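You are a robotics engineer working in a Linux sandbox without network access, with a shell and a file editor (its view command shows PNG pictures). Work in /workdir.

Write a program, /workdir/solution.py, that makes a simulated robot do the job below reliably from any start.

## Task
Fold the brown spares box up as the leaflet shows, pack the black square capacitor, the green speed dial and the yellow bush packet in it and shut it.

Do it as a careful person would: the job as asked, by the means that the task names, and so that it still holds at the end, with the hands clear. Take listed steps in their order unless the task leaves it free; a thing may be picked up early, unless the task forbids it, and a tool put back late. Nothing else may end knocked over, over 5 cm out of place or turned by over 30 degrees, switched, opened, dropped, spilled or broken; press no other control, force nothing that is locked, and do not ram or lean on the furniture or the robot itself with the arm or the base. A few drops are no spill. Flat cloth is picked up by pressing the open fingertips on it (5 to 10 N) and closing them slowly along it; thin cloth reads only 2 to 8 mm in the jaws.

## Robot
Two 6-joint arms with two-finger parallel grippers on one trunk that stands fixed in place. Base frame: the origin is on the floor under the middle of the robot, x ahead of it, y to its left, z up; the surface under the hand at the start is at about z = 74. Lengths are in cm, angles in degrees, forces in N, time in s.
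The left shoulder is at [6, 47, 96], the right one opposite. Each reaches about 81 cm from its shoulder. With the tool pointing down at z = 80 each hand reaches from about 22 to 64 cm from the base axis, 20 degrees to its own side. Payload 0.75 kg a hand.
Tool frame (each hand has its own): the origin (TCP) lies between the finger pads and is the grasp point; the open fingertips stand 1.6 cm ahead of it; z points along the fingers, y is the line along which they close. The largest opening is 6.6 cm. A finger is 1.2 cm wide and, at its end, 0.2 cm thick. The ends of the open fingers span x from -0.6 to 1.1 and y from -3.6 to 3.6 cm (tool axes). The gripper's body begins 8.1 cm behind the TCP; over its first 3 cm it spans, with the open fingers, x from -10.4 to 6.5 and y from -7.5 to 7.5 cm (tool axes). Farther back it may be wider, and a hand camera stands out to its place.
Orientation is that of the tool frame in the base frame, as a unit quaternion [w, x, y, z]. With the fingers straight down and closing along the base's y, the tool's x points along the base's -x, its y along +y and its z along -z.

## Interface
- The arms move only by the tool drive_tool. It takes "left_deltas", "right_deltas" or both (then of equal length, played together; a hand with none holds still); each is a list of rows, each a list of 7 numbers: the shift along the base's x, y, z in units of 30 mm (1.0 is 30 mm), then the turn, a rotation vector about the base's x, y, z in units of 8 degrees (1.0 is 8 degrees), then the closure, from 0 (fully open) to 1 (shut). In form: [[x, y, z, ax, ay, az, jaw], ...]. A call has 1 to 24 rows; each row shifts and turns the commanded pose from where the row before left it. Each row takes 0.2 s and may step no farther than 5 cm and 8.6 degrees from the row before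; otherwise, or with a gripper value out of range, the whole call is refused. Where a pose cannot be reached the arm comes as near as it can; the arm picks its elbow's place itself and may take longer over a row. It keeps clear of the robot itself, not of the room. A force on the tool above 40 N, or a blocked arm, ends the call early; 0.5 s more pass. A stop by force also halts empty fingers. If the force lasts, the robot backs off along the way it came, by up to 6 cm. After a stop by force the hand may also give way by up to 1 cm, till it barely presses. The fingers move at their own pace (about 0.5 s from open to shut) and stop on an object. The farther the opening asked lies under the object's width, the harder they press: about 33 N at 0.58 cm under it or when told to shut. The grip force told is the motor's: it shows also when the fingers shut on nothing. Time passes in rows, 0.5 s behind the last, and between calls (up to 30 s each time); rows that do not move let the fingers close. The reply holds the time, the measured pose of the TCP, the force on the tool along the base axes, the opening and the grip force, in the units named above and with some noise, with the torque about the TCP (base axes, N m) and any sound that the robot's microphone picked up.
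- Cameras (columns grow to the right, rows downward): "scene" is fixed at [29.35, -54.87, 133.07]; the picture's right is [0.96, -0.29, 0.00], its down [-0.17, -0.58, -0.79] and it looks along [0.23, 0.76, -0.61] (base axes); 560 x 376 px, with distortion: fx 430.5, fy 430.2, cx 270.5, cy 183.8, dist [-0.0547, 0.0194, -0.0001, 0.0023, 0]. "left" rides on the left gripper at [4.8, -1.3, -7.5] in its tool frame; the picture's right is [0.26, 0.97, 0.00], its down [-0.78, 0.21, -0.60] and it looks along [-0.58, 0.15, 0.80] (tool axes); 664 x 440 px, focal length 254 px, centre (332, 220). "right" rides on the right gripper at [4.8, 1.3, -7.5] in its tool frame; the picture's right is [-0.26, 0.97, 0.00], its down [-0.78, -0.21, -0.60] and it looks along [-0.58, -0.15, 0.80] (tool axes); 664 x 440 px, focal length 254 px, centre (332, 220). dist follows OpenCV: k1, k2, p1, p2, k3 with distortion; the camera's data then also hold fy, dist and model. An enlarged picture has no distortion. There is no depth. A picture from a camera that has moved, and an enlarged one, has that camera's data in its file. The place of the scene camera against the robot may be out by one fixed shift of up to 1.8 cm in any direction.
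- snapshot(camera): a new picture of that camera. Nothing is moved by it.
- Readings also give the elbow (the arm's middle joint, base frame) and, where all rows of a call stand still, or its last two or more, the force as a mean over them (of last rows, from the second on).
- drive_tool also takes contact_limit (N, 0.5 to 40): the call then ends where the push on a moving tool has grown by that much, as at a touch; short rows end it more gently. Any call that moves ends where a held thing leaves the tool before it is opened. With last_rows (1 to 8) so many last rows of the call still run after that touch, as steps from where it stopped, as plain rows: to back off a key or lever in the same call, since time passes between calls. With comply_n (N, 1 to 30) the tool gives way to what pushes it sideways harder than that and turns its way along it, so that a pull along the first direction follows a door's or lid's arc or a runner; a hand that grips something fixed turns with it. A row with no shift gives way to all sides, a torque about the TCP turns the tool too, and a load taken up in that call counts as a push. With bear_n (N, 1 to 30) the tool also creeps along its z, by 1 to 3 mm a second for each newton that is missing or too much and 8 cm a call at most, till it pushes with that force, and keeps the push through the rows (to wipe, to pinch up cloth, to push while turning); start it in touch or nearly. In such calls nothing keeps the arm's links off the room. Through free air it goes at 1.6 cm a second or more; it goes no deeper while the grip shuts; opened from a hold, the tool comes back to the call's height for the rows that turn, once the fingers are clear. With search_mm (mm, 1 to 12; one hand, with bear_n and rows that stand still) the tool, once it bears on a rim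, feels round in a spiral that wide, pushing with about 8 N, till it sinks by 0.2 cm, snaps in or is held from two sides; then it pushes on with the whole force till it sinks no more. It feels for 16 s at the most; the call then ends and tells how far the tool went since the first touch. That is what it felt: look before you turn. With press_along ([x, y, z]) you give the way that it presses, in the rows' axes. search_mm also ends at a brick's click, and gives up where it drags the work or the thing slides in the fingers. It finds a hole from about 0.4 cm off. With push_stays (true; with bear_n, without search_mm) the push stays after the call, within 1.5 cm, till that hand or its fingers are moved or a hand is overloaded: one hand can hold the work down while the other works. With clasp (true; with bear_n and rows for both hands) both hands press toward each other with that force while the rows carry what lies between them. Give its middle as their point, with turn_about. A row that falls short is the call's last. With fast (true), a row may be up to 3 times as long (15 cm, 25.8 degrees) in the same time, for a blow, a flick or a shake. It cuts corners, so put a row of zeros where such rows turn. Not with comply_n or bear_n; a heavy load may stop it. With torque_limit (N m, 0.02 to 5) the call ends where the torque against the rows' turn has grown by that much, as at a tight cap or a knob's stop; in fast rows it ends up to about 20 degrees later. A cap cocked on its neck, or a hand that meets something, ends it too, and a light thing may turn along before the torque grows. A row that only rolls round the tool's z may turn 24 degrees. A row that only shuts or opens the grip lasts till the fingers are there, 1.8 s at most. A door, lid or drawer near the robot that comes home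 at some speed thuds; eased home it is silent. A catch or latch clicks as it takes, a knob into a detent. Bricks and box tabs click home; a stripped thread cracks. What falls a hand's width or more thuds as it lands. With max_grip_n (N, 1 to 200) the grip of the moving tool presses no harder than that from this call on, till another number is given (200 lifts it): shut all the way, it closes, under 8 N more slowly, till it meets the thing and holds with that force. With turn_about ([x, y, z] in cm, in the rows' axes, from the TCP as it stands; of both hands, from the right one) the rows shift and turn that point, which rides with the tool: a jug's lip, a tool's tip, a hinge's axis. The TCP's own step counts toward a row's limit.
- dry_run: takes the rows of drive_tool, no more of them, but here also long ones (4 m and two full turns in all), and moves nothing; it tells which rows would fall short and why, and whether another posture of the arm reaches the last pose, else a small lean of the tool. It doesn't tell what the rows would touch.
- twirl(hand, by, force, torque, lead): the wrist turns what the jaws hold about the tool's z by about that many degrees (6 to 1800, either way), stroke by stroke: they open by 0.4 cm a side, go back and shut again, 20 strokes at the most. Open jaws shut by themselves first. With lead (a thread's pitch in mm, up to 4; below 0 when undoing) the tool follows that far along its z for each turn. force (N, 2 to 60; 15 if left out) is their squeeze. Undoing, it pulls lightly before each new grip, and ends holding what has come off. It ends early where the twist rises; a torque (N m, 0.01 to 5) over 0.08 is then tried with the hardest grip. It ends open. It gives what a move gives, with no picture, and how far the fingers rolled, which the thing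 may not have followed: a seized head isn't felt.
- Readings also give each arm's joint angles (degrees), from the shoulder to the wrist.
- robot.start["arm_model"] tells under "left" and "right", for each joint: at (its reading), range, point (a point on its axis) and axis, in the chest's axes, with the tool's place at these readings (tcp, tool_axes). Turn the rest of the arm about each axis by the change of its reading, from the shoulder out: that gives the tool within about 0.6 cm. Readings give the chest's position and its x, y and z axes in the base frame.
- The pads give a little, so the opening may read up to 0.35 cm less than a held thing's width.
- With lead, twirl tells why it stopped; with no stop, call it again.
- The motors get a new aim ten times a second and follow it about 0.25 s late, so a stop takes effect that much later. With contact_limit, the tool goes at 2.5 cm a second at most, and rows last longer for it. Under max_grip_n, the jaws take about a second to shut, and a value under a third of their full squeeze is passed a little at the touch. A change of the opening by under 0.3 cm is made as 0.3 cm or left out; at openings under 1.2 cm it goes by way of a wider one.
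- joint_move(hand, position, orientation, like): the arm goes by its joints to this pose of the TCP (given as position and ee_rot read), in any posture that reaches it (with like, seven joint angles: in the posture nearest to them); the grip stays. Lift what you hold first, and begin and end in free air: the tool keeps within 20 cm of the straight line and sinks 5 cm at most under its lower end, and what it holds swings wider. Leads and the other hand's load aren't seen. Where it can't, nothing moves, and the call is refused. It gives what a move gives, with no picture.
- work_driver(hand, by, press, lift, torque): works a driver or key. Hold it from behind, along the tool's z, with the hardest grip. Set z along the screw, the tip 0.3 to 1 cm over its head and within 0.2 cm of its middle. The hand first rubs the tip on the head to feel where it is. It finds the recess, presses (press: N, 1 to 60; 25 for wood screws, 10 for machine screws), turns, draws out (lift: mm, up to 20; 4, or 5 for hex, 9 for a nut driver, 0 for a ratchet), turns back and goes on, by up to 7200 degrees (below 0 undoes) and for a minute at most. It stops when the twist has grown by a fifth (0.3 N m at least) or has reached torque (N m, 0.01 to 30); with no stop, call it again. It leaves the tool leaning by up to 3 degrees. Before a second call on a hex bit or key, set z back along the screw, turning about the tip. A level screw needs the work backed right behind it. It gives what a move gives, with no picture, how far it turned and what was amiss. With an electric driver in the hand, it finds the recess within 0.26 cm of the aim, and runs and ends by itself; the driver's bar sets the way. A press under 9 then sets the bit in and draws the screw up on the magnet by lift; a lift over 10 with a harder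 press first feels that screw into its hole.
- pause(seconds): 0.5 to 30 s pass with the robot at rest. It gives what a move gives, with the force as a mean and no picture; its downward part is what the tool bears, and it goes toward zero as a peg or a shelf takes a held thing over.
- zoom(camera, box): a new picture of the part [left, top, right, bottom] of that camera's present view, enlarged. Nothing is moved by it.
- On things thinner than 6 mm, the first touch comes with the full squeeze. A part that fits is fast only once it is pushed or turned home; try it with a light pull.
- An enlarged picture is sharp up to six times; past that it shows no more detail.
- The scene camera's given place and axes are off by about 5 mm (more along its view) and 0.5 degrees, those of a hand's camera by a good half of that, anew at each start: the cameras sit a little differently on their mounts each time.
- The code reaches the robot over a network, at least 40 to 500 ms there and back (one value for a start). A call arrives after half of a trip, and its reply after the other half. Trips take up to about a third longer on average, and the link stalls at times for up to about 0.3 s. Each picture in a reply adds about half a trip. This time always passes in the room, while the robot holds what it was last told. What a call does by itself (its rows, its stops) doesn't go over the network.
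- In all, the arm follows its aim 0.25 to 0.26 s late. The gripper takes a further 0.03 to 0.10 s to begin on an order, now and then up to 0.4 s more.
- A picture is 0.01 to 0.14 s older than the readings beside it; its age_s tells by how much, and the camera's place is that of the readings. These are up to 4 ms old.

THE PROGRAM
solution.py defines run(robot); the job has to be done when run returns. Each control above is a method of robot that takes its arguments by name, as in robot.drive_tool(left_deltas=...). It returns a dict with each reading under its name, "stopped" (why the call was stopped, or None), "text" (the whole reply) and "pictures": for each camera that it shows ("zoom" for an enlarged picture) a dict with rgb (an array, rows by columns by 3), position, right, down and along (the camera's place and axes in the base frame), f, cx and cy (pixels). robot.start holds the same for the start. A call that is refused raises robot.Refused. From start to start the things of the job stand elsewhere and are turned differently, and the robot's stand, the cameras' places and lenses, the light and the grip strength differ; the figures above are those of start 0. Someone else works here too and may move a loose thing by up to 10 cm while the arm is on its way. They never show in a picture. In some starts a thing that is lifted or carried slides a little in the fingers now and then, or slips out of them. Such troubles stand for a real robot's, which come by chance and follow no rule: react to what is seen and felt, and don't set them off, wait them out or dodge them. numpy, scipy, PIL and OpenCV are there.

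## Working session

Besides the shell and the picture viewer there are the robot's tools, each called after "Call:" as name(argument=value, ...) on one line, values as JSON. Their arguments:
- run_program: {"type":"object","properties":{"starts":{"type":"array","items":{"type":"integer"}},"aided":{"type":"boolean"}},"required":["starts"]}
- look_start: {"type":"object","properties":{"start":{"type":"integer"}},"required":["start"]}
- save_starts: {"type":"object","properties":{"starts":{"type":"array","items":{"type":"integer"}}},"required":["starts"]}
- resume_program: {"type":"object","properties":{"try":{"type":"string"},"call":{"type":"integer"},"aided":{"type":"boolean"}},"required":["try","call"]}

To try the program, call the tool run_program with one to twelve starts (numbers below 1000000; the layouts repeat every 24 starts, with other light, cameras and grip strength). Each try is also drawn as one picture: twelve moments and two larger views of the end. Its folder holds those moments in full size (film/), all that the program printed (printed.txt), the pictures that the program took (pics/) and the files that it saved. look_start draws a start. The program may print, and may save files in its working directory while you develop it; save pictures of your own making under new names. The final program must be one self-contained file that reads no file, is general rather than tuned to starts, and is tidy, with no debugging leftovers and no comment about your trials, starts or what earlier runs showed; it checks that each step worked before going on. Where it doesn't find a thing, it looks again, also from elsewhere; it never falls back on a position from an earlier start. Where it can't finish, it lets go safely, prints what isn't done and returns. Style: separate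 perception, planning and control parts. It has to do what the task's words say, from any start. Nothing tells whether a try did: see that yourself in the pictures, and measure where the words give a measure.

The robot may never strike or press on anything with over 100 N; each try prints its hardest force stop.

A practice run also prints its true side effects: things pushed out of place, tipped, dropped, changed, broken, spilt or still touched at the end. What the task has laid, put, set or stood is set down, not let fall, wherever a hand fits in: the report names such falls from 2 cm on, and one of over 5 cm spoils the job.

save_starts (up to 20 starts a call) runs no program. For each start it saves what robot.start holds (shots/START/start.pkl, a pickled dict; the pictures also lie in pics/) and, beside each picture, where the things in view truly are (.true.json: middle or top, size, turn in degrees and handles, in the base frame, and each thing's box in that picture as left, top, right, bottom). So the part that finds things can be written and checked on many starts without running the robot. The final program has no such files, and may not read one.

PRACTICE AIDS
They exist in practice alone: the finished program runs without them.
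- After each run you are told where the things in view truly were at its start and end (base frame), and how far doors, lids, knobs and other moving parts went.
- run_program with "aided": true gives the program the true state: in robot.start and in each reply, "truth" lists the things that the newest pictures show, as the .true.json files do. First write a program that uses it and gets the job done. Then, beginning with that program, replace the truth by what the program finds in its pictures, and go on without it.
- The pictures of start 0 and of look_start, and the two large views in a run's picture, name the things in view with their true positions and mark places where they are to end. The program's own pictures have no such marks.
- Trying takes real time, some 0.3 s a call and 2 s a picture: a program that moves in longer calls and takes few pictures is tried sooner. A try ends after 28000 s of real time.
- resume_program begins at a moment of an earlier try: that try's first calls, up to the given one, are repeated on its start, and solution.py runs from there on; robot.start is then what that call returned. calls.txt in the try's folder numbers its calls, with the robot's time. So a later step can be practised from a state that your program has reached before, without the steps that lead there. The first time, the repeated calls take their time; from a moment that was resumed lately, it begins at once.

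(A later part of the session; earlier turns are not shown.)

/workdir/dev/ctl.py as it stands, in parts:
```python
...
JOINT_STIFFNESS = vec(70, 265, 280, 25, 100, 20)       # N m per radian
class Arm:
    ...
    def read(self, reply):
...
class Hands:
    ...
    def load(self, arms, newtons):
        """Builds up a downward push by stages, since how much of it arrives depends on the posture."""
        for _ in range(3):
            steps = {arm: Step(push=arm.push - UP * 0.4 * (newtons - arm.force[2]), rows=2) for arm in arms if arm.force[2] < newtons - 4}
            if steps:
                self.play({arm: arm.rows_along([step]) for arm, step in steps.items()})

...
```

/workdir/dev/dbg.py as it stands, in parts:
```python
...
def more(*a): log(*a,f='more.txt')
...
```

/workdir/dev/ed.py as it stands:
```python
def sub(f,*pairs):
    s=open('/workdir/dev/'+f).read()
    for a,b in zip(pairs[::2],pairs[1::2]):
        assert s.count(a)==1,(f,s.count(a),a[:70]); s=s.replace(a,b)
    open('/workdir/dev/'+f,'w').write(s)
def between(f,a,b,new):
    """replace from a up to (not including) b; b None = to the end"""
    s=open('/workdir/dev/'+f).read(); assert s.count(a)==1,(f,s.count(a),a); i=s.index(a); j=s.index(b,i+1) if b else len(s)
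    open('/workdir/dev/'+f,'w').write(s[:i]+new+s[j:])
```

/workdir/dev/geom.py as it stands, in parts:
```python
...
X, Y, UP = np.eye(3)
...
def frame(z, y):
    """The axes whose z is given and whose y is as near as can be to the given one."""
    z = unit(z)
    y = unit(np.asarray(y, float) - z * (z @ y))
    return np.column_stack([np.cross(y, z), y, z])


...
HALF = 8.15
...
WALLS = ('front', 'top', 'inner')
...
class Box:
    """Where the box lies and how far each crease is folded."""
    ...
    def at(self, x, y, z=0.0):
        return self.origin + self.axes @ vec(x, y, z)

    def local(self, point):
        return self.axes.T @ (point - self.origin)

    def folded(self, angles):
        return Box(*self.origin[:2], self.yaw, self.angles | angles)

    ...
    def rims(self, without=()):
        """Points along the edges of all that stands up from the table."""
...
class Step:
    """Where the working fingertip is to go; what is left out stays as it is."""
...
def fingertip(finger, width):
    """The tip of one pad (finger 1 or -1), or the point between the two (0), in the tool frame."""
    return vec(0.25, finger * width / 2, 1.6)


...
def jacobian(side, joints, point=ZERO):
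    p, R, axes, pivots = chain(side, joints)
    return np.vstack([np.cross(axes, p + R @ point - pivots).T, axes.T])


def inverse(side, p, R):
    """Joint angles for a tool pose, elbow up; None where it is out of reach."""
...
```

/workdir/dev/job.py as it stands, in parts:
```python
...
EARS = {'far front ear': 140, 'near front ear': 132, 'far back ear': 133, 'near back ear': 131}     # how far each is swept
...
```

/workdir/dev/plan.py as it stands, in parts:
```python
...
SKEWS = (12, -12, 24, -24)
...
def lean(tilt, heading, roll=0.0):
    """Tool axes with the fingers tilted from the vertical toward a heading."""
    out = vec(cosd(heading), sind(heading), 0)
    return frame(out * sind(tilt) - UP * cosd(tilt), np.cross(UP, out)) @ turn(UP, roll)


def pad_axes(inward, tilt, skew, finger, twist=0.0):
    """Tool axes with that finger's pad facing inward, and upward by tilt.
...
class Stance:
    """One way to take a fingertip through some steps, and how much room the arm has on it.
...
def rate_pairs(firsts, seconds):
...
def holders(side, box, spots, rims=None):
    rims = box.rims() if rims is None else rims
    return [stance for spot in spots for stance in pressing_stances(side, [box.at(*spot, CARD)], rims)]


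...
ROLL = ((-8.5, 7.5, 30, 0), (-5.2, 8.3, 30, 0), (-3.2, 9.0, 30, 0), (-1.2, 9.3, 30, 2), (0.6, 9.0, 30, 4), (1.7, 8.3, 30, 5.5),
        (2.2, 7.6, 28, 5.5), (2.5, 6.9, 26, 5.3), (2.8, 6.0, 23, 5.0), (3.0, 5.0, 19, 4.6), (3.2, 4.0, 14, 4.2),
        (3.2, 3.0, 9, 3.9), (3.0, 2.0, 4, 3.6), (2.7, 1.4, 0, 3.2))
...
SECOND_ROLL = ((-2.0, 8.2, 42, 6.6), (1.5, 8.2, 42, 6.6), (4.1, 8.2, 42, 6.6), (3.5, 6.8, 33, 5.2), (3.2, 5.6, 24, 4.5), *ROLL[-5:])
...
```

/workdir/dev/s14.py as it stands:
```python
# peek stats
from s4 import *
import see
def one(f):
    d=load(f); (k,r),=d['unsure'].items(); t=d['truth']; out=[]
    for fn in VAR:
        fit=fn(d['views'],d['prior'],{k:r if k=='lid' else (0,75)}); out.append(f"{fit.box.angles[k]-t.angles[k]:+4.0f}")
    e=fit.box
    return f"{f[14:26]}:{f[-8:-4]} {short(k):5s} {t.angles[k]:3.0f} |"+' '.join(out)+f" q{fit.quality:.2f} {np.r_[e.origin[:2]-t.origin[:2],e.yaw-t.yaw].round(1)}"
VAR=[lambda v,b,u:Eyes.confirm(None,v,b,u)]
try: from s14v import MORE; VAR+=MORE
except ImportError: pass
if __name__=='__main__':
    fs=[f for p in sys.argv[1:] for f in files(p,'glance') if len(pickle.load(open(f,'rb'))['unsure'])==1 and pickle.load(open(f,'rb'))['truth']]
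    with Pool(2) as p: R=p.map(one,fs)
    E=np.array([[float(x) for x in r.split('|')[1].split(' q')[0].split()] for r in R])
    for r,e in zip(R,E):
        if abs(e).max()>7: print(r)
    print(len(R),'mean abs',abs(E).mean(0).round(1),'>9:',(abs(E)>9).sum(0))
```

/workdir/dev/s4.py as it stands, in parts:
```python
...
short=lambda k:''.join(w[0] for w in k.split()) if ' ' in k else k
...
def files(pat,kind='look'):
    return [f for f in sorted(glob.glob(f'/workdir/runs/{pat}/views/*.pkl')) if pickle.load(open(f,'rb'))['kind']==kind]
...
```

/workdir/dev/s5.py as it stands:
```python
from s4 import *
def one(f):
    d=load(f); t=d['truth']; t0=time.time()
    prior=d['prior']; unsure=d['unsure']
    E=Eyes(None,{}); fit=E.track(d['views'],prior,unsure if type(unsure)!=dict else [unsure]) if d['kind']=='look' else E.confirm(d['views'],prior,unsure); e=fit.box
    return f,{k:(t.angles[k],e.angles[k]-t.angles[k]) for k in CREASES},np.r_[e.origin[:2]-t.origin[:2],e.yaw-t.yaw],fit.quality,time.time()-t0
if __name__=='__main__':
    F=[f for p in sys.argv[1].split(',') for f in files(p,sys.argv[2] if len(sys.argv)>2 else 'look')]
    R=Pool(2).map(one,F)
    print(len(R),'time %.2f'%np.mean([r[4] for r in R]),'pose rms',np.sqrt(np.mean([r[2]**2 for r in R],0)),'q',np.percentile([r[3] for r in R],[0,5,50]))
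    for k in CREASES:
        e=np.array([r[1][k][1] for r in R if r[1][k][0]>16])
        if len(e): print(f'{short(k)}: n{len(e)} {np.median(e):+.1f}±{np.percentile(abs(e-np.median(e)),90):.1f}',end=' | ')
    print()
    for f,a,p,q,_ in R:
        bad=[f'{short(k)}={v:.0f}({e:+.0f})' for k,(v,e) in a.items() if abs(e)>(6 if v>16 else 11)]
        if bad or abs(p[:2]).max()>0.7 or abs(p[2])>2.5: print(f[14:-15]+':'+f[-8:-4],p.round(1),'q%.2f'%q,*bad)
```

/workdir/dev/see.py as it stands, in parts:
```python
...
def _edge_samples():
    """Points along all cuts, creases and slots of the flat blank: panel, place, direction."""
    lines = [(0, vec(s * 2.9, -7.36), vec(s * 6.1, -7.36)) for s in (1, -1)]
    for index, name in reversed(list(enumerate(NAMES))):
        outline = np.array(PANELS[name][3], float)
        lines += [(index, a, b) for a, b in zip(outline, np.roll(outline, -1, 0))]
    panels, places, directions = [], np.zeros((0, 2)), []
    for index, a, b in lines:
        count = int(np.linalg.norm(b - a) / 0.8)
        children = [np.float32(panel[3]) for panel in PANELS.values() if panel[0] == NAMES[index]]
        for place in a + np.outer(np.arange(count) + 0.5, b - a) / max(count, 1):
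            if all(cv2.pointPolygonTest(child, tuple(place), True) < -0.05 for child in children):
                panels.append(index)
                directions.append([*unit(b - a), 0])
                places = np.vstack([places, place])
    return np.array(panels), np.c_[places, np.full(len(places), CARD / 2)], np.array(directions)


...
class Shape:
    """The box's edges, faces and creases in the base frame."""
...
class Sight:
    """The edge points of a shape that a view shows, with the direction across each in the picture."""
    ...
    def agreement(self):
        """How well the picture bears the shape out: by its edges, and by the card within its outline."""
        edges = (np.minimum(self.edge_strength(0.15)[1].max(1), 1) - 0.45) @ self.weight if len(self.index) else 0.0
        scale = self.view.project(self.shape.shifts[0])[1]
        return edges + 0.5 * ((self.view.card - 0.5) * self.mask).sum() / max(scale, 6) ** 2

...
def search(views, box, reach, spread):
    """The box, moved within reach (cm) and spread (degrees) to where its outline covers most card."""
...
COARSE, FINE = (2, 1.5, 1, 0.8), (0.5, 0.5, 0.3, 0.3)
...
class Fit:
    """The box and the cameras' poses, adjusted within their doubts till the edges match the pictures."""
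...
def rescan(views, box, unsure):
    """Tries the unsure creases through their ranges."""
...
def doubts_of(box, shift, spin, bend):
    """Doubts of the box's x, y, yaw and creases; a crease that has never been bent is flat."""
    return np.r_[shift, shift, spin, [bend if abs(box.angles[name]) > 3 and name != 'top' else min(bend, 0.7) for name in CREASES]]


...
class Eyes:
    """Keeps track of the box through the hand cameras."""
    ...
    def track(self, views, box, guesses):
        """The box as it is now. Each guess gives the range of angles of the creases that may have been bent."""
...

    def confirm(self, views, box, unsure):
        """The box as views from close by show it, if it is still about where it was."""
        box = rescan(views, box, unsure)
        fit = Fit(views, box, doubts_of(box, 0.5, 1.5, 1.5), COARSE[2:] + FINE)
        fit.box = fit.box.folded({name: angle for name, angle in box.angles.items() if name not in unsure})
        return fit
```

View /workdir/dev/m.png

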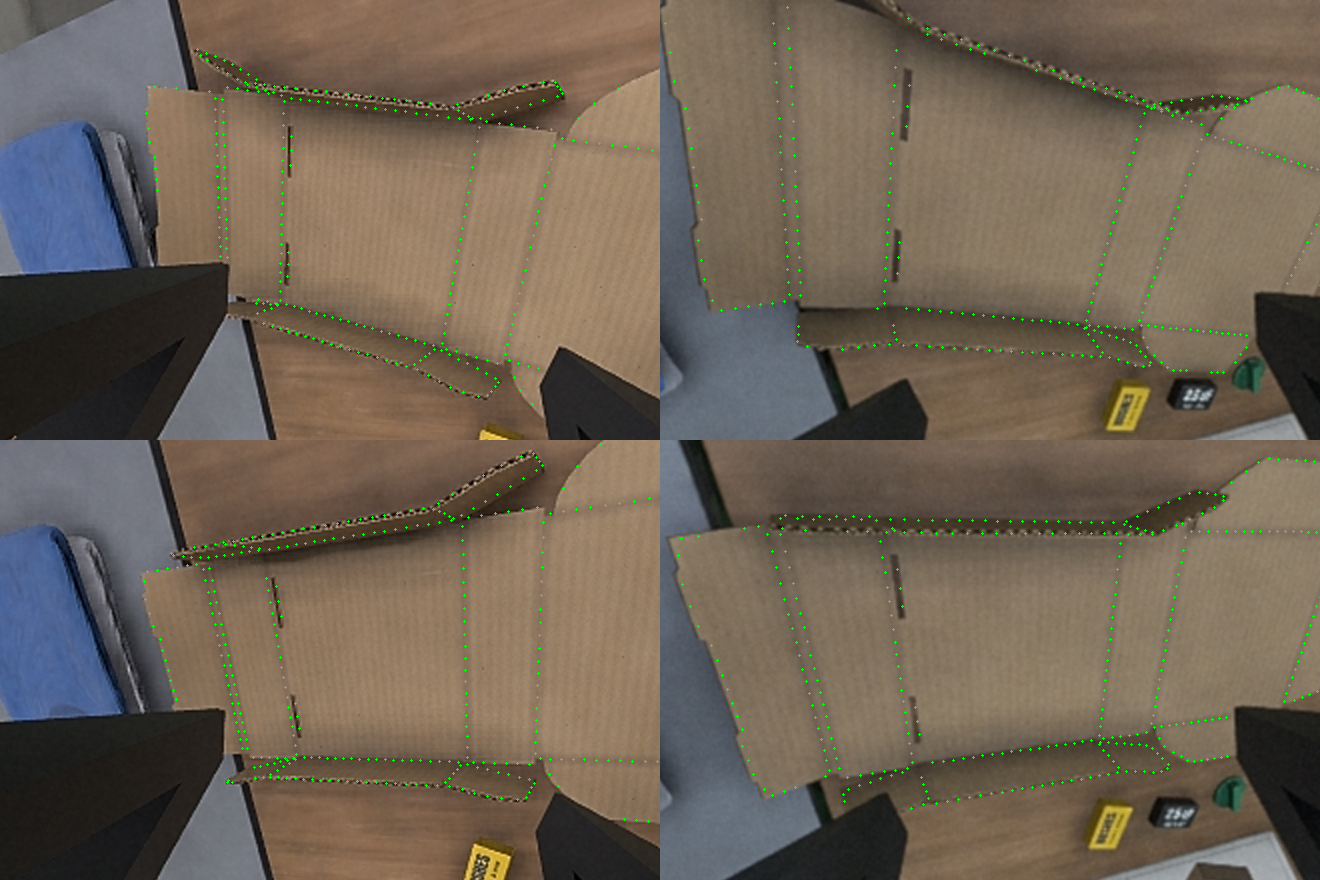

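```bash
cd /workdir/dev; cat > s18.py <<'EOF'
import re,glob,sys
from job import *
np.set_printoptions(precision=1,suppress=True)
for f in sorted(x for p in sys.argv[1:] for x in glob.glob(f'/workdir/runs/{p}/more.txt')):
    st={}; box=None; task=''; L=open(f).read().split('\n'); seen=set()
    for i,l in enumerate(L):
        m=re.search(r'box=\(([-\d.]+),([-\d.]+),([-\d.]+)\)',l)
        if m: box=Box(*map(float,m.groups()))
        if l.startswith('>'): task=l[2:20]
        if l.startswith('travel'):
            for s,t,a,x in re.findall(r'([lr]) tilt(\d+) az(-?\d+) x\[([^\]]*)\]',l):
                z=lean(float(t),float(a))[:,2]; x=np.array(x.split(),float); st[s]=(frame(z,np.cross(z,x)),t,i)
        b=re.search(r' b(1[45]|18|2\d|30) ',l)
        if b:
            for s,p,F in re.findall(r'([lr])\[([^\]]*)\] F\[([^\]]*)\]',l):
                R,t,j=st[s]; side='left' if s=='l' else 'right'; stop='TXT' in L[i-1] and f'({side}' in L[i-1]
                if (s,j) in seen and not stop: continue
                seen.add((s,j)); P=box.at(*np.array(p.split(),float)); q=inverse(side,P-R@fingertip(0,0),R)
                if q is None: continue
                J=jacobian(side,q,fingertip(0,0))[:3]; C=J@np.diag(1/JOINT_STIFFNESS/100)@J.T
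                print(f"{np.linalg.inv(C)[2,2]:5.0f} {1/C[2,2]:4.0f} {s} tilt{t} r{np.linalg.norm((P-SHOULDER[side])[:2]):.0f} b{b[1]} F{np.array(F.split(),float)[2]:.0f}",task,f[14:25],l.split()[0],'STOP'*stop)
EOF
python s18.py '07[4-9]*' '08*' | sort -n > /tmp/k.txt; wc -l /tmp/k.txt; grep STOP /tmp/k.txt; echo; tail -32 /tmp/k.txt; awk '{print int($1/5)*5}' /tmp/k.txt | uniq -c | tr '\n' ' '
```

```text
241 /tmp/k.txt
   17    4 l tilt62 r67 b30 F3 roll 083_start31 558 STOP
   20    4 l tilt62 r62 b20 F1 roll 083_start24 855 STOP
   21    4 l tilt62 r65 b30 F2 roll 083_start24 1048 STOP
   34   15 l tilt30 r36 b14 F2 drag 083_start26 161 STOP
   41   18 l tilt30 r33 b14 F0 drag 083_start26 135 STOP
   42   19 l tilt30 r32 b14 F1 drag 083_start26 185 STOP
   47   20 l tilt30 r31 b14 F17 drag 083_start33 158 STOP

   23   11 l tilt15 r44 b14 F21 drag 083_start24 1121 
   24    9 r tilt23 r47 b14 F15 drag 083_start25 34 
   24   10 l tilt15 r44 b23 F25 fold inner 083_start24 118 
   24   10 l tilt15 r44 b23 F25 fold inner 083_start31 140 
   24   10 l tilt15 r44 b23 F25 fold inner 083_start43 125 
   24   10 l tilt15 r44 b23 F26 fold inner 083_start33 121 
   24   10 l tilt15 r44 b23 F27 fold inner 074_start3/ 120 
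   25   11 l tilt15 r43 b14 F14 drag 083_start31 241 
   25   11 l tilt15 r43 b14 F15 drag 074_start10 259 
   25   11 l tilt15 r43 b23 F25 fold inner 083_start25 119 
   25   11 l tilt15 r43 b23 F28 fold inner 074_start18 120 
   25   11 l tilt15 r43 b23 F29 fold inner 074_start10 123 
   25   11 l tilt15 r43 b23 F30 fold inner 074_start5/ 132 
   25   14 l tilt15 r39 b14 F16 drag 074_start18 38 
   26   11 l tilt15 r42 b14 F16 drag 074_start3/ 288 
   27   11 l tilt15 r42 b14 F14 drag 083_start24 399 
   28   12 l tilt15 r41 b14 F15 drag 083_start24 346 
   29   12 l tilt15 r40 b14 F16 drag 083_start25 614 
   30   14 l tilt30 r38 b14 F16 drag 083_start31 58 
   31   13 l tilt15 r39 b14 F15 drag 083_start31 585 
   31   18 l tilt15 r34 b14 F16 drag 074_start10 38 
   33   17 l tilt30 r34 b14 F16 drag 083_start31 38 
   34   15 l tilt30 r36 b14 F2 drag 083_start26 161 STOP
   35   19 l tilt15 r33 b14 F16 drag 074_start3/ 38 
   37   14 l tilt30 r38 b14 F9 drag 083_start25 34 
   41   18 l tilt30 r33 b14 F0 drag 083_start26 135 STOP
   42   17 l tilt30 r34 b14 F16 drag 083_start33 39 
   42   19 l tilt30 r32 b14 F1 drag 083_start26 185 STOP
   44   22 l tilt15 r31 b14 F13 drag 074_start5/ 41 
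   46   23 l tilt15 r30 b14 F15 drag 083_start24 34 
   47   20 l tilt30 r31 b14 F17 drag 083_start33 158 STOP
   70   35 l tilt15 r25 b14 F15 drag 083_start43 38 
      7 5      77 10     111 15      21 20      11 25       5 30       2 35       4 40       2 45       1 70 
```

```bash
cd /workdir/runs; for d in 07[2-9]* 083*; do grep -B12 'travel l tilt6' $d/more.txt | grep 'travel' | cut -c8-100 | awk -v d=$d '/^r /{r=$1" "$2" "$3} /^l tilt6/{print d, $0}'; done; cd ../dev; python - <<'EOF'
from job import *
np.set_printoptions(precision=1,suppress=True)
for bx,by,yaw in ((40.3,2,0),(42,2,3),(43.5,2.5,6),(41,0,0),(38,4,0),(40,6,0),(38,8,0)):
    box=Box(bx,by,yaw,{'far side':88,'near side':88,'front':46,'inner':30,**{e:88 for e in EARS}}); rims=box.rims(WALLS); o=[]
    for roll in (0,90,-90):
        r=[]
        for tilt,aside,x in product((66,62),(0,15,-15,30),(4.5,-4.5,6,-6,0)):
            axes,point=lean(tilt,box.yaw-90+aside,roll),box.at(x,-HALF-1.5,6.0)
            r.append((Stance('left',0,[Step(point,axes,0.0)],rims,ready=point-axes[:,2]*6+UP*4).ease,tilt,aside,x))
        o.append([(round(float(e),1),*k) for e,*k in sorted(r)[::-1][:3]])
    print(bx,by,yaw,*o,sep='\n  ')
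EOF
```

```text
073_start21 l tilt66 az-88 x[-0.   0.4 -0.9] f0 e1.0
074_start10 l tilt66 az-93 x[ 0.   0.4 -0.9] f0 e0.9
074_start18 l tilt66 az-84 x[-0.   0.4 -0.9] f0 e0.9
074_start3 l tilt66 az-56 x[ 0.8  0.6 -0. ] f0 e0.6
074_start5 l tilt66 az-88 x[-0.   0.4 -0.9] f0 e0.7
083_start24 l tilt62 az-53 x[ 0.8  0.6 -0. ] f0 e0.7
083_start24 l tilt62 az-53 x[-0.3  0.4 -0.9] f0 e0.4
083_start24 l tilt66 az-85 x[ 1.   0.1 -0. ] f0 e1.0
083_start25 l tilt66 az-86 x[-0.   0.4 -0.9] f0 e0.9
083_start25 l tilt66 az-86 x[-0.   0.4 -0.9] f0 e0.9
083_start25 l tilt62 az-55 x[ 0.8  0.6 -0. ] f0 e0.8
083_start31 l tilt66 az-88 x[-0.   0.4 -0.9] f0 e0.8
083_start31 l tilt62 az-57 x[ 0.8  0.6 -0. ] f0 e0.7
083_start31 l tilt66 az-89 x[-0.   0.4 -0.9] f0 e0.8
083_start33 l tilt66 az-54 x[ 0.8  0.6 -0. ] f0 e0.6
083_start43 l tilt66 az-85 x[-0.   0.4 -0.9] f0 e0.8
40.3
  2
  0
  [(1.9, 62, 0, 0), (1.8, 62, 15, 4.5), (1.8, 62, -15, -4.5)]
  [(1.7, 62, 0, 0), (1.5, 62, -15, -4.5), (1.5, 62, -15, -6)]
  [(1.7, 62, 0, 0), (1.7, 62, 15, 0), (1.7, 62, -15, -4.5)]
42
  2
  3
  [(1.9, 62, 0, 0), (1.8, 62, -15, -4.5), (1.6, 62, 15, 4.5)]
  [(1.6, 62, 0, 0), (1.5, 62, -15, -6), (1.4, 62, -15, -4.5)]
  [(1.7, 62, 0, 0), (1.7, 62, -15, -4.5), (1.6, 62, 15, 4.5)]
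43.5
  2.5
  6
  [(1.9, 62, 0, 0), (1.8, 62, -15, -4.5), (1.5, 66, 15, 4.5)]
  [(1.6, 62, 0, 0), (1.5, 62, -15, -6), (1.4, 62, -15, -4.5)]
  [(1.7, 62, 0, 0), (1.7, 62, -15, -4.5), (1.5, 62, -15, -6)]
41
  0
  0
  [(1.9, 62, 0, 0), (1.8, 62, -15, -4.5), (1.6, 62, 15, 4.5)]
  [(1.4, 62, 0, 0), (1.4, 62, -15, -6), (1.4, 66, -15, -4.5)]
  [(1.7, 62, 0, 0), (1.7, 62, -15, -4.5), (1.7, 62, 15, 4.5)]
38
  4
  0
  [(1.9, 62, 0, 0), (1.9, 62, -15, 0), (1.8, 62, -15, -4.5)]
  [(1.7, 62, 0, 0), (1.7, 62, -15, -4.5), (1.5, 62, -15, -6)]
  [(1.7, 62, 0, 0), (1.7, 62, 15, 0), (1.7, 62, -15, -4.5)]
40
  6
  0
  [(1.9, 62, 0, 0), (1.9, 62, -15, 0), (1.8, 62, -15, -4.5)]
  [(1.7, 62, 0, 0), (1.7, 62, -15, -4.5), (1.5, 62, -15, -6)]
  [(1.7, 62, 0, 0), (1.7, 62, 15, 0), (1.7, 62, -15, -4.5)]
38
  8
  0
  [(1.9, 62, 0, 0), (1.9, 62, -15, 0), (1.8, 62, -15, -4.5)]
  [(1.7, 62, 0, 0), (1.7, 62, -15, -4.5), (1.5, 62, -15, -6)]
  [(1.7, 62, 0, 0), (1.7, 62, 15, 0), (1.7, 62, -15, -4.5)]
```

```bash
cd /workdir/dev; cp job.py job_083.py; cp plan.py plan_083.py; cp see.py see_083.py; cp ctl.py ctl_083.py; python - <<'EOF'
from job import *
import plan
def rate(box,way,xs,out=1.6):
    rims, inward = box.rims(WALLS), box.axes @ Y
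    holding, pressers = holders('left', box, ((0, 2), (0, 4)), rims), []
    for tilt, aside, x in product((66, 62), (0, 15, -15), (4.5, 6)):
        axes, point = lean(tilt, box.yaw - 90 + aside), box.at(x, -HALF - out, 6.0)
        pressers.append(Stance('left', 0, [Step(point, axes, 0.0)], rims, ready=point - axes[:, 2] * 6 + UP * 4)); pressers[-1].d=(tilt,aside,x)
    plans=[]
    for x, skew, finger in product(xs, (0, *SKEWS), (1, -1)):
        steps = [Step(box.at(x, y - HALF, z), pad_axes(inward, tilt, skew, -finger), width) for y, z, tilt, width in way]
        worker = Stance('right', finger, steps, rims)
        if worker.ease > 0:
            point = box.at(x, - HALF, 1.5)
            clamp = Stance('right', finger, [Step(point, steps[-1].axes, 1.5)], rims, ready=point)
            (a, _, holder), (b, _, presser) = rate_pairs([worker], holding), rate_pairs([clamp], pressers)
            plans.append((round(float(min(a, b)),2),round(float(worker.ease),1),round(float(a),1),round(float(b),1),x,skew,finger,presser and presser.d))
    return max(plans,key=lambda p:p[0],default=None)
for bx,by,yaw in ((40.3,2,0),(42,2,3),(43.5,2.5,6),(41,0,0),(38,4,0),(40,5,0),(41,1,-6),(43,4,-5),(41,2,8)):
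    box=Box(bx,by,yaw,{'far side':88,'near side':88,'front':46,'inner':30,**{e:88 for e in EARS}})
    print(bx,by,yaw,rate(box,ROLL,(-2,-3,-4)),rate(box,SECOND_ROLL,(-2,-3,-4)))
EOF
```

```text
40.3 2 0 (0.32, 0.5, 0.5, 0.3, -4, -12, 1, (66, 0, 6)) (0.32, 0.5, 0.5, 0.3, -4, -12, 1, (66, 0, 6))
42 2 3 (0.32, 0.5, 0.5, 0.3, -4, -12, 1, (66, 0, 6)) (0.32, 0.5, 0.5, 0.3, -4, -12, 1, (66, 0, 6))
43.5 2.5 6 (0.32, 0.5, 0.5, 0.3, -4, -12, 1, (66, 0, 6)) (0.32, 0.5, 0.5, 0.3, -4, -12, 1, (66, 0, 6))
41 0 0 (0.32, 0.5, 0.5, 0.3, -4, -12, 1, (66, 0, 6)) (0.32, 0.5, 0.5, 0.3, -4, -12, 1, (66, 0, 6))
38 4 0 (0.32, 0.5, 0.5, 0.3, -4, -12, 1, (66, 0, 6)) (0.32, 0.5, 0.5, 0.3, -4, -12, 1, (66, 0, 6))
40 5 0 (0.32, 0.5, 0.5, 0.3, -4, -12, 1, (66, 0, 6)) (0.32, 0.5, 0.5, 0.3, -4, -12, 1, (66, 0, 6))
41 1 -6 (0.32, 0.5, 0.5, 0.3, -4, -12, 1, (66, 0, 6)) (0.32, 0.5, 0.5, 0.3, -4, -12, 1, (66, 0, 6))
43 4 -5 (0.32, 0.5, 0.5, 0.3, -4, -12, 1, (66, 0, 6)) (0.32, 0.5, 0.5, 0.3, -4, -12, 1, (66, 0, 6))
41 2 8 (0.32, 0.5, 0.5, 0.3, -4, -12, 1, (66, 0, 6)) (0.32, 0.5, 0.5, 0.3, -4, -12, 1, (66, 0, 6))
```

```bash
cd /workdir/dev; ./M 083_start33 925 958 120; echo; ./M 083_start33 962 970 120; echo 43; ./M 083_start43 996 1016 120
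```

```text
925 r[0.5 -6.1 11.1] F[-3 -4 2] w0.0 lid=55 flap=108 box=(41.9,-3.2,7)
926 l[-0.3 3.1 8] F[-1 3 -1] w6.6 r[0.3 -6.5 9.4] F[1 -2 2] w0.0 lid=59 flap=113
927 l[-0.3 2.9 7.5] F[-4 7 7] w6.6 r[0.4 -6.5 7.9] F[1 -1 1] w0.0 lid=64 flap=118
928 l[-0.2 2.7 7] F[-2 7 7] w6.6 r[0.4 -6.8 7] F[-1 -3 0] w0.0 lid=70 flap=119 box=(42.0,-3.3,7)
929 l[-0.2 2.6 6.6] F[-3 6 6] w6.6 r[0.4 -7.2 6.8] F[2 -2 1] w0.0 lid=75 flap=116
930 l[-0.2 2.5 6.2] F[-4 7 9] w6.6 r[0.6 -7.7 6.5] F[1 -2 0] w0.0 lid=79 flap=108 box=(42.0,-3.4,7)
931 r[0.1 -11.1 9.4] F[2 2 -3] w0.0 flap=97
932 l[-0.2 2.5 6.2] F[1 1 1] w6.6 
933 l[-0.2 2.3 6.1] F[-4 7 11] w6.6 box=(42.0,-3.6,7)
934 r[-0.1 -4.7 11.9] F[-3 -3 0] w0.0 
935 r[0.2 -4.9 9.5] F[1 0 2] w0.0 
936 r[0.2 -4.8 8.4] F[0 0 3] w0.0 
937 r[0.4 -4.4 8.1] F[-1 1 14] w0.0 lid=80
938 r[0.1 -4.6 8.2] F[0 2 8] w0.0 b5 nw=100
940 r[0 -5.3 10.4] F[1 -0 -3] w0.0 lid=81 flap=96 nw=110 box=(42.0,-3.7,6)
941 l[-1.2 5 10.5] F[4 -4 -3] w6.6 back=87 lid=82 flap=93 nw=99 fbe=89 box=(41.5,-4.4,7)
942 l[2.2 16.4 29.1] F[1 -1 -3] w6.6 r[-8.2 -7 29.4] F[-0 0 -3] w6.6 
947 r[-0.4 -4.7 12.9] F[1 -1 2] w0.0 
948 r[0.1 -4.7 10.2] F[1 0 1] w0.0 
949 r[-0 -4.6 9] F[1 0 2] w0.0 
950 r[0.2 -4.2 8.2] F[-2 1 16] w0.0 back=88 lid=83 flap=94
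951 r[0 -4.5 8.3] F[1 2 8] w0.0 b5 back=89 lid=82 flap=95 nw=100
953 r[0.3 -5.8 10.4] F[-1 -0 -3] w0.0 back=90 lid=84 nw=99
954 l[2.1 16.7 29.3] F[5 -4 2] w6.6 r[-8.9 -6.5 29.7] F[0 -0 -2] w6.6 

962 r[0 -4.9 8.8] F[3 2 -2] w0.0 
963 r[-0 -5 6.7] F[0 -0 2] w0.0 lid=87 flap=93
964 r[-0 -4.9 5.5] F[-3 -2 8] w0.0 b5 lid=92 flap=88 fs=90
965 r[-0 -4.9 5.5] F[-0 1 7] w0.0 b5 lid=93
967 r[-0.1 -5 8.4] F[-0 -0 -2] w0.0 back=88 flap=87
968 l[1.9 16.8 29.6] F[3 -2 1] w6.6 r[-8.6 -6.4 29.6] F[-0 -1 -3] w6.6 
43
996 l[-0.4 3.4 7.8] F[-1 2 -2] w6.6 r[0.5 -6.3 9.1] F[-2 -3 2] w0.0 lid=60 flap=111
997 l[-0.4 3.3 7.7] F[0 2 -2] w6.6 r[0.3 -6.5 7.9] F[2 -2 2] w0.0 lid=62 flap=112
998 l[-0.4 3 7.7] F[-3 4 2] w6.6 r[0.2 -6.6 7.2] F[-1 -1 2] w0.0 lid=63 flap=109 box=(40.8,-3.1,4)
999 l[-0.3 2.7 7.5] F[-4 6 7] w6.6 r[0.2 -7.2 6.6] F[1 0 0] w0.0 lid=65 flap=106 box=(40.8,-3.3,3)
1000 l[-0.2 2.5 7.3] F[-5 7 11] w6.6 r[0.2 -7.7 6.2] F[1 -1 -1] w0.0 lid=67 flap=102 box=(40.9,-3.5,3)
1001 r[-0 -11.2 9.6] F[2 2 -2] w0.0 lid=74 flap=55
1002 l[-0.4 2.6 6.4] F[-0 0 -2] w6.6 lid=76
1003 l[-0.4 2.5 6.2] F[-3 3 4] w6.6 lid=79 box=(40.9,-3.6,3)
1004 r[0 -4.8 11.8] F[-3 -2 0] w0.0 
1005 r[0.2 -5 9.4] F[2 0 1] w0.0 
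1006 r[0.2 -5 8.3] F[2 0 2] w0.0 lid=80
1007 r[0.2 -4.8 6.9] F[1 0 4] w0.0 lid=85 flap=43
1008 r[0.2 -4.7 6.8] F[-0 1 6] w0.0 b5 lid=86 flap=36
1009 r[0.2 -4.7 6.7] F[-0 1 7] w0.0 b5 flap=34
1011 r[0 -4.9 9.1] F[0 1 -3] w0.0 back=89 lid=84 flap=45
1012 l[-1.5 5.4 10.9] F[3 -4 -3] w6.6 back=86 lid=80 fbe=89 box=(40.5,-3.8,4)
1013 l[1.6 16.5 29] F[-0 -1 -2] w6.6 r[-7.9 -7.1 29.6] F[2 1 -3] w6.6 back=50 lid=52 flap=49 nbe=89 fbe=86
```

```bash
cd /workdir/dev
for r in 083_start33 083_start43 077_start10; do python - $r <<'EOF'
import sys,pickle,glob
from job import *
np.set_printoptions(precision=1,suppress=True)
seen=None
for f in sorted(glob.glob(f'/workdir/runs/{sys.argv[1]}/views/*.pkl')):
    d=pickle.load(open(f,'rb')); T=d['T']; b=T['brown spares box']; box=Box(*b['centre'][:2],b['yaw'])
    o=[(i.colour,tuple(box.local(vec(*T[i.name]['centre'])).round(0)),round(T[i.name]['yaw']-box.yaw)) for i in ITEMS if i.name in T]
    if all(abs(p[0])<8 for _,p,_ in o) and d['kind']=='look' and o!=seen: print(f[14:],*[(i.colour,box.local(vec(*T[i.name]['centre'])),round(T[i.name]['yaw']-box.yaw),T[i.name]['tilt']) for i in ITEMS]); seen=o
EOF
done
```

```text
083_start33/views/0652.pkl ('black', array([2.9, 3.7, 1.2]), 126, 0) ('green', array([ 2.9, -2.4,  1.2]), 147, 0) ('yellow', array([-4.5,  2.2,  1.2]), -144, 0)
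083_start33/views/0665.pkl ('black', array([2.8, 3.6, 1.2]), 126, 0) ('green', array([ 2.9, -2.4,  1.2]), 147, 0) ('yellow', array([-4.5,  2.2,  1.2]), -144, 0)
083_start33/views/0734.pkl ('black', array([2.8, 3.7, 1.2]), 125, 0) ('green', array([ 2.9, -2.3,  1.2]), 147, 0) ('yellow', array([-4.5,  2.3,  1.2]), -145, 0)
083_start33/views/0761.pkl ('black', array([2.9, 3.7, 1.2]), 126, 0) ('green', array([ 2.8, -2.4,  1.2]), 148, 0) ('yellow', array([-4.6,  2.2,  1.2]), -144, 0)
083_start33/views/0811.pkl ('black', array([3.1, 3.7, 1.2]), 124, 0) ('green', array([ 2.8, -2.3,  1.2]), 147, 0) ('yellow', array([-4.5,  2.2,  1.2]), -145, 0)
083_start33/views/0945.pkl ('black', array([3.1, 3.8, 1.2]), 125, 0) ('green', array([ 2.9, -2.3,  1.2]), 148, 0) ('yellow', array([-4. ,  2.3,  1.2]), -144, 0)
083_start43/views/0637.pkl ('black', array([ 2.9, -2.3,  1.2]), -118, 0) ('green', array([3.2, 3.2, 1.2]), 43, 0) ('yellow', array([-3.1, -2.2,  1.2]), 87, 0)
083_start43/views/0652.pkl ('black', array([ 2.9, -2.4,  1.2]), -118, 0) ('green', array([3.1, 3.2, 1.2]), 43, 0) ('yellow', array([-3.1, -2.4,  1.2]), 88, 0)
083_start43/views/0761.pkl ('black', array([ 2.8, -2.3,  1.2]), -119, 0) ('green', array([3.1, 3.3, 1.2]), 43, 0) ('yellow', array([-3.2, -2.2,  1.2]), 87, 0)
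083_start43/views/0806.pkl ('black', array([ 2.9, -2.2,  1.3]), -118, 0) ('green', array([3.1, 3.2, 1.3]), 43, 0) ('yellow', array([-3.2, -2.2,  1.2]), 87, 0)
083_start43/views/0882.pkl ('black', array([ 2.9, -2.3,  1.2]), -118, 0) ('green', array([3.1, 3.1, 1.2]), 43, 0) ('yellow', array([-3.1, -2.2,  1.2]), 88, 0)
083_start43/views/0927.pkl ('black', array([ 2.8, -2.2,  1.2]), -119, 0) ('green', array([3.2, 3.2, 1.2]), 42, 0) ('yellow', array([-3.1, -2.1,  1.2]), 87, 0)
083_start43/views/0956.pkl ('black', array([ 2.8, -2.2,  1.2]), -118, 0) ('green', array([3.1, 3.1, 1.2]), 43, 0) ('yellow', array([-3.1, -2.2,  1.2]), 88, 0)
083_start43/views/1048.pkl ('black', array([ 2.9, -1.9,  1.2]), -118, 0) ('green', array([3.4, 3.7, 1.2]), 42, 0) ('yellow', array([-3.4, -1.9,  1.2]), 87, 0)
083_start43/views/1061.pkl ('black', array([ 2.9, -1.9,  1.2]), -119, 0) ('green', array([3.5, 3.7, 1.2]), 41, 0) ('yellow', array([-3.4, -1.8,  1.2]), 87, 0)
077_start10/views/0666.pkl ('black', array([ 3.1, -2. ,  1.2]), 117, 0) ('green', array([2.9, 3.7, 1.2]), 175, 0) ('yellow', array([-2.4,  2.5,  1.2]), 113, 0)
077_start10/views/0679.pkl ('black', array([ 3.2, -2. ,  1.2]), 117, 0) ('green', array([2.9, 3.7, 1.3]), 176, 0) ('yellow', array([-2.5,  2.5,  1.2]), 113, 0)
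077_start10/views/0724.pkl ('black', array([ 3.1, -1.9,  1.2]), 118, 0) ('green', array([2.8, 3.8, 1.2]), 176, 0) ('yellow', array([-2.5,  2.7,  1.2]), 113, 0)
077_start10/views/0814.pkl ('black', array([ 3.1, -1.8,  1.2]), 118, 0) ('green', array([2.9, 3.8, 1.2]), 176, 0) ('yellow', array([-2.4,  2.7,  1.2]), 113, 0)
```

```bash
cd /workdir/dev; cat > s14v.py <<'EOF'
from see import *
def v1(views,box,unsure):
    fit=None; vs=views; b=box
    for _ in range(2):
        b=rescan(vs,b,unsure); fit=Fit(views,b,doubts_of(b,0.7,2.5,2),COARSE[1:]+FINE); vs,b=fit.views,fit.box
    return fit
def v2(views,box,unsure):
    d=doubts_of(box,0.7,2.5,1.5); k=list(unsure)[0]; b=box.folded({k:max(box.angles[k],25)}); d[3+CREASES.index(k)]=15
    fit=Fit(views,b,d,COARSE[1:]+FINE)
    found=rescan(fit.views,fit.box,unsure)
    return Fit(fit.views,found,doubts_of(found,0.5,1.5,3),FINE)
def v3(views,box,unsure):
    k=list(unsure)[0]; fits=[]
    for a in np.linspace(*unsure[k],6):
        b=box.folded({k:a}); d=doubts_of(box,0.7,2.5,1.5); d[3+CREASES.index(k)]=6
        fits.append(Fit(views,b,d,COARSE[2:]+FINE))
    return max(fits,key=lambda f:sum(Sight(v,Shape(f.box)).agreement() for v in f.views))
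MORE=[v1,v2,v3]
EOF
time python s14.py '07[2-9]*' '08*'
```

```text
072_start7/v:0125 fs     19 | -13   -1   -4   +9 q0.89 [-0.3  0.1 -0.4]
072_start7/v:0193 inner  18 | -18  -12   +0  -18 q0.35 [-1.7  0.2 -1.5]
072_start8/v:0106 fs      8 |  -8   +1   -2   +5 q0.90 [0.4 0.6 0.5]
072_start8/v:0128 fs     33 | +15  +15   -0   -1 q0.89 [ 0.5  0.5 -1.1]
072_start8/v:0199 inner  15 |  -3   -3   -2  -15 q0.56 [-0.5  0.5 -0.4]
073_start10/:0094 fs     46 | -14   +2   -0   +2 q0.92 [0.1 0.  0.7]
073_start10/:0218 ns     43 | +11   +2   +2   +1 q0.94 [-0.  -0.1  0.5]
073_start18/:0092 fs     31 | -10   -4   -4   +0 q0.93 [0.2 0.  0.7]
073_start21/:0101 fs     31 | -13   -4   -4   -2 q0.93 [ 0.2  0.1 -0.7]
073_start21/:0143 inner  30 |  -7   -4   -5   -9 q0.94 [ 0.   0.1 -0.4]
073_start3/v:0194 ns     39 |  +9   -1   -2   -2 q0.94 [-0.2 -0.2 -0.5]
074_start10/:0098 fs     34 |  -7   -4   -0   +9 q0.92 [0.3 0.1 0.5]
074_start10/:0142 inner  27 |  +3   -6   -8   -8 q0.92 [ 0.  -0.   0.7]
074_start10/:0200 ns     40 |  +8   +2   -2   +2 q0.89 [ 0.3 -0.   0.5]
074_start18/:0139 inner  27 |  -3   -3   -4   -9 q0.93 [ 0.1 -0.1  0.6]
074_start3/v:0141 inner  28 |  -4   -4   -5  -10 q0.93 [ 0.1  0.  -0.2]
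074_start5/v:0153 inner  26 |  +1   -5   -6   -8 q0.91 [-0.  -0.  -0.1]
077_start10/:0712 fw     30 | -15   -6   -6   +0 q0.89 [ 0.2 -0.1 -0. ]
082_start10/:0933 lid    63 |  -8   -8   -6   -7 q0.68 [ 0.3  0.5 -0.1]
083_start24/:0094 fs     37 | -13   -1   -1   +7 q0.92 [ 0.4  0.1 -0.8]
083_start24/:0138 inner  30 | -27  -15  -15  -14 q0.82 [ 0.2 -0.   0. ]
083_start24/:0161 inner  30 | +21  +24  +26  +44 q0.85 [ 0.2 -0.   0.2]
083_start24/:0221 ns     35 |  +7   +4   -9   +3 q0.88 [ 0.1 -0.1  0.3]
083_start25/:0094 fs     32 | -11   -2   -2   -1 q0.93 [-0.   0.  -0.9]
083_start25/:0140 inner  30 |  -6   -4   -5   -9 q0.91 [-0.   0.2  0.1]
083_start33/:0096 fs     34 |  -7   -4   -3  +11 q0.91 [ 0.2  0.1 -0.8]
083_start33/:0225 ns     38 | +25   -4   -8   -7 q0.91 [-0.  -0.1 -1. ]
083_start33/:0713 fw     33 | -24   +3   +3   -3 q0.91 [-0.3 -0.1 -2. ]
083_start33/:0728 fw     33 | -24  -15   -3   -3 q0.93 [-0.3  0.  -1.8]
083_start33/:0844 flap   25 |  -1   -7   -6   -9 q0.92 [-0.  -0.1 -0.5]
083_start43/:0078 fs      8 |  -8   -2   -1   +2 q0.93 [ 0.2 -0.  -1.2]
083_start43/:0097 fs     31 |  -7   -4   -1  +13 q0.93 [ 0.2  0.  -0.5]
083_start43/:0147 inner  28 |  -4   -4   -6   -8 q0.94 [ 0.2 -0.1 -0. ]
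083_start43/:0213 ns     38 |  +4   -1   -2   -9 q0.90 [ 0.  -0.  -0.7]
083_start43/:0683 fw     10 |  -7   -7   +2  +19 q0.92 [-0.  -0.1 -1. ]
083_start43/:0705 fw     53 | +10   +3   +1   -7 q0.92 [-0.1 -0.1 -0.5]
083_start43/:0749 nw     10 | +16  +19   +4   +1 q0.87 [-0.4  0.1 -0.7]
81 mean abs [6.5 4.  3.2 5.1] >9: [17  6  2  8]
real	0m25.319s
user	0m45.345s
sys	0m0.474s
```

```bash
cd /workdir/dev; rm s14v.py; python - <<'EOF'
from ed import *
between('see.py','    def confirm(self, views, box, unsure):','        return fit','''    def confirm(self, views, box, unsure):
        """The box as views from close by show it, if it is still about where it was."""
        found, doubts = box.folded({name: max(box.angles[name], 25) for name in unsure}), doubts_of(box, 0.7, 2.5, 1.5)
        if unsure:
            doubts[[3 + CREASES.index(name) for name in unsure]] = 15
            fit = Fit(views, found, doubts, COARSE[1:] + FINE)
            views, found = fit.views, rescan(fit.views, fit.box, unsure)
        fit = Fit(views, found, doubts_of(found, 0.5, 1.5, 1.5), FINE if unsure else COARSE[2:] + FINE)
        fit.box = fit.box.folded({name: angle for name, angle in box.angles.items() if name not in unsure})
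''')
EOF
cat ed.py; tail -14 see.py; python s14.py '07[2-9]*' '08*'; python s5.py '074*,083*' | cut -c1-170 | grep -v '083_start24\|083_start25:07' | awk 'NR<=2 || /e=|w=|flap|lid/' | head -30
```

```text
def sub(f,*pairs):
    s=open('/workdir/dev/'+f).read()
    for a,b in zip(pairs[::2],pairs[1::2]):
        assert s.count(a)==1,(f,s.count(a),a[:70]); s=s.replace(a,b)
    open('/workdir/dev/'+f,'w').write(s)
def between(f,a,b,new):
    """replace from a up to (not including) b; b None = to the end"""
    s=open('/workdir/dev/'+f).read(); assert s.count(a)==1,(f,s.count(a),a); i=s.index(a); j=s.index(b,i+1) if b else len(s)
    open('/workdir/dev/'+f,'w').write(s[:i]+new+s[j:])
            if best.quality > 0.8:
                break
        return best

    def confirm(self, views, box, unsure):
        """The box as views from close by show it, if it is still about where it was."""
        found, doubts = box.folded({name: max(box.angles[name], 25) for name in unsure}), doubts_of(box, 0.7, 2.5, 1.5)
        if unsure:
            doubts[[3 + CREASES.index(name) for name in unsure]] = 15
            fit = Fit(views, found, doubts, COARSE[1:] + FINE)
            views, found = fit.views, rescan(fit.views, fit.box, unsure)
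        fit = Fit(views, found, doubts_of(found, 0.5, 1.5, 1.5), FINE if unsure else COARSE[2:] + FINE)
        fit.box = fit.box.folded({name: angle for name, angle in box.angles.items() if name not in unsure})
        return fit
074_start10/:0142 inner  27 |  -8 q0.92 [0.  0.  0.7]
083_start24/:0138 inner  30 | -15 q0.83 [ 0.2 -0.   0. ]
083_start24/:0161 inner  30 | +27 q0.84 [ 0.2 -0.2  0.2]
083_start24/:0221 ns     35 |  -8 q0.85 [ 0.2 -0.2  0.5]
083_start33/:0225 ns     38 |  -8 q0.91 [-0.  -0.1 -0.9]
81 mean abs [3.1] >9: [2]
208 time 0.56 pose rms [ 0.13  1.24 12.78] q [0.21 0.8  0.97]
front: n90 +1.8±5.0 | top: n48 +0.2±29.4 | inner: n174 -4.0±21.2 | back: n10 -0.9±5.8 | lid: n8 -0.0±6.1 | flap: n12 +0.5±11.3 | ns: n155 +3.6±5.0 | nfe: n102 +0.4±3.2 | 
074_start5:0504 [ 0.1  0.  -0.1] q0.97 fbe=79(+9)
083_start25:0512 [-0.  -0.1 -0.1] q0.96 top=33(+21) inner=72(-16) fbe=69(+16)
083_start25:0536 [-0.  -0.1 -0.3] q0.97 top=33(+21) inner=72(-15) fbe=69(+17)
083_start25:0601 [ 0.1 -0.1  0.3] q0.97 top=33(+21) inner=72(-13) fbe=70(+16)
083_start25:0620 [ 0.  -0.   0.1] q0.93 top=33(+21) inner=72(-13) fbe=70(+16)
083_start25:0644 [ 0.  -0.1 -0.2] q0.97 top=33(+21) inner=72(-13) fbe=70(+16)
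083_start31:0573 [-0.1 -0.1 -0.3] q0.84 top=33(+18) inner=76(-14) nbe=76(+11)
083_start31:0591 [ 0.1 -0.1  0.6] q0.97 top=33(+18) inner=76(-13) nbe=76(+10)
083_start31:0652 [ 0.1 -0.1  0.1] q0.97 top=32(+19) inner=76(-11) nbe=76(+10)
083_start31:0675 [ 0.2 -0.2  0.2] q0.97 top=32(+19) inner=76(-11) nbe=76(+10)
083_start33:0529 [ 0.  -0.1 -1.2] q0.97 nbe=77(+14)
083_start33:0542 [-0.1  0.  -0.5] q0.98 nbe=77(+14)
083_start33:0565 [-0.1  0.  -0.6] q0.94 nbe=77(+13)
083_start33:0596 [-0.1  0.1 -0.5] q0.95 nbe=77(+13)
083_start33:0623 [-0.1  0.  -0.5] q0.96 nbe=77(+13)
083_start33:0652 [-0.1  0.1 -0.5] q0.97 nbe=77(+12)
083_start33:0665 [-0.1 -0.  -0.5] q0.94 nbe=77(+12)
083_start33:0734 [-0.1 -0.  -0.7] q0.95 nbe=77(+12) fw=33(-15)
083_start33:0761 [-0.  -0.1 -0.4] q0.97 nbe=77(+12)
083_start33:0811 [-0.  -0.  -0.8] q0.95 nbe=77(+12)
083_start33:0855 [-0.   0.1 -1.3] q0.96 nbe=77(+12)
083_start33:0884 [-0.   0.2 -1.2] q0.96 flap=68(+7)
083_start33:0957 [-0.2 -0.  -0.3] q0.86 flap=95(-11)
083_start33:0971 [-0.1  0.1 -0.4] q0.81 flap=87(+12)
083_start43:1016 [ 0.3 -2.1 -0.3] q0.77 top=75(-27) inner=104(+19) back=50(-7) flap=49(-9) ns=91(-9)
083_start43:1048 [ 0.2 -0.  -0.4] q0.94 top=75(-27) inner=104(+18) lid=54(+6) flap=49(-11)
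083_start43:1061 [ 0.1 -0.1 -0.9] q0.97 top=74(-26) inner=105(+17) lid=53(+6) flap=49(-9) ns=91(-8)
083_start43:1117 [ 0.1  0.1 -0.4] q0.92 top=74(-26) inner=105(+17) flap=85(+16)
```

```bash
cd /workdir/dev; python - <<'EOF'
from ed import *
sub('see.py',"""        lines += [(index, a, b) for a, b in zip(outline, np.roll(outline, -1, 0))]
""","""        edges = [(index, a, b) for a, b in zip(outline, np.roll(outline, -1, 0))]
        lines += edges[:-1] if 'ear' in name.split() else edges
""",'''"""Points along all cuts, creases and slots of the flat blank: panel, place, direction."""''',
'''"""Points along the cuts, creases and slots of the flat blank: panel, place, direction.

    The foot of each ear is left out, since the slots in the base look like it."""''')
EOF
cat > s19.py <<'EOF'
# unsure-crease accuracy in looks
from s4 import *
def one(f):
    d=load(f); u=d['unsure']; u=[u] if type(u)==dict else u; t=d['truth']
    if len(u)!=1 or not u[0] or t is None: return []
    e=Eyes(None,{}).track(d['views'],d['prior'],u).box
    return [(f[14:-15]+':'+f[-8:-4],short(k),round(t.angles[k]),round(e.angles[k]-t.angles[k])) for k in u[0]]
if __name__=='__main__':
    R=sum(Pool(2).map(one,[f for p in sys.argv[1:] for f in files(p)]),[])
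    print(len(R),np.mean([min(abs(r[3]),15) for r in R]).round(2),[r for r in R if abs(r[3])>9])
EOF
python s19.py '07[3-9]*' '08*'; sed -i 's/return edges + 0.5 \* ((self.view.card/return edges + 1.0 * ((self.view.card/' see.py; python s19.py '07[3-9]*' '08*';  python s14.py '07[2-9]*' '08*'
```

```text
284 2.8 [('073_start10:0230', 'nfe', -8, -10), ('073_start18:0331', 'ns', 76, 10), ('073_start18:0472', 'inner', 27, -10), ('073_start21:0214', 'nfe', -8, 11), ('073_start21:0340', 'ns', 73, 14), ('073_start3:0527', 'front', 65, -25), ('073_start3:0527', 'inner', 5, 38), ('074_start18:0239', 'ffe', 84, 10), ('074_start3:0107', 'ffe', -9, 12), ('077_start10:0863', 'lid', 0, 30), ('079_start10:0906', 'back', 52, 28), ('079_start10:0906', 'lid', 54, -32), ('080_start10:0889', 'back', 41, -31), ('080_start10:0889', 'lid', 10, 66), ('083_start24:0166', 'inner', 30, 14), ('083_start24:0595', 'front', 44, -25), ('083_start24:0595', 'inner', 27, 43), ('083_start33:0734', 'fw', 33, -15)]
284 3.28 [('073_start10:0230', 'ns', 82, 22), ('073_start10:0334', 'ns', 72, 31), ('073_start18:0224', 'nbe', -14, 20), ('073_start18:0331', 'ns', 76, 10), ('073_start18:0390', 'ns', 73, 14), ('073_start18:0472', 'inner', 27, -10), ('073_start21:0214', 'ns', 82, 23), ('073_start21:0340', 'ns', 73, 32), ('073_start21:0401', 'ns', 71, 16), ('073_start3:0316', 'ns', 73, 30), ('073_start3:0378', 'ns', 71, 16), ('073_start3:0527', 'front', 65, -25), ('073_start3:0527', 'inner', 5, 38), ('074_start18:0209', 'nfe', -19, 12), ('074_start18:0209', 'nbe', -19, 10), ('074_start18:0239', 'ffe', 84, 10), ('074_start3:0107', 'ffe', -9, 12), ('074_start3:0212', 'nbe', -40, 43), ('074_start5:0225', 'nbe', -26, 32), ('077_start10:0863', 'lid', 0, 36), ('079_start10:0906', 'back', 52, 28), ('079_start10:0906', 'lid',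 54, -32), ('080_start10:0889', 'back', 41, -31), ('080_start10:0889', 'lid', 10, 66), ('083_start24:0166', 'inner', 30, 14), ('083_start33:0424', 'inner', 35, -10), ('083_start33:0734', 'fw', 33, -15), ('083_start43:0225', 'nbe', -20, 26)]
074_start10/:0142 inner  27 |  -8 q0.92 [0.  0.  0.7]
083_start24/:0138 inner  30 | -15 q0.83 [ 0.2 -0.   0. ]
083_start24/:0161 inner  30 | +27 q0.84 [ 0.2 -0.2  0.2]
083_start24/:0221 ns     35 |  -8 q0.86 [ 0.2 -0.2  0.4]
81 mean abs [3.5] >9: [2]
```

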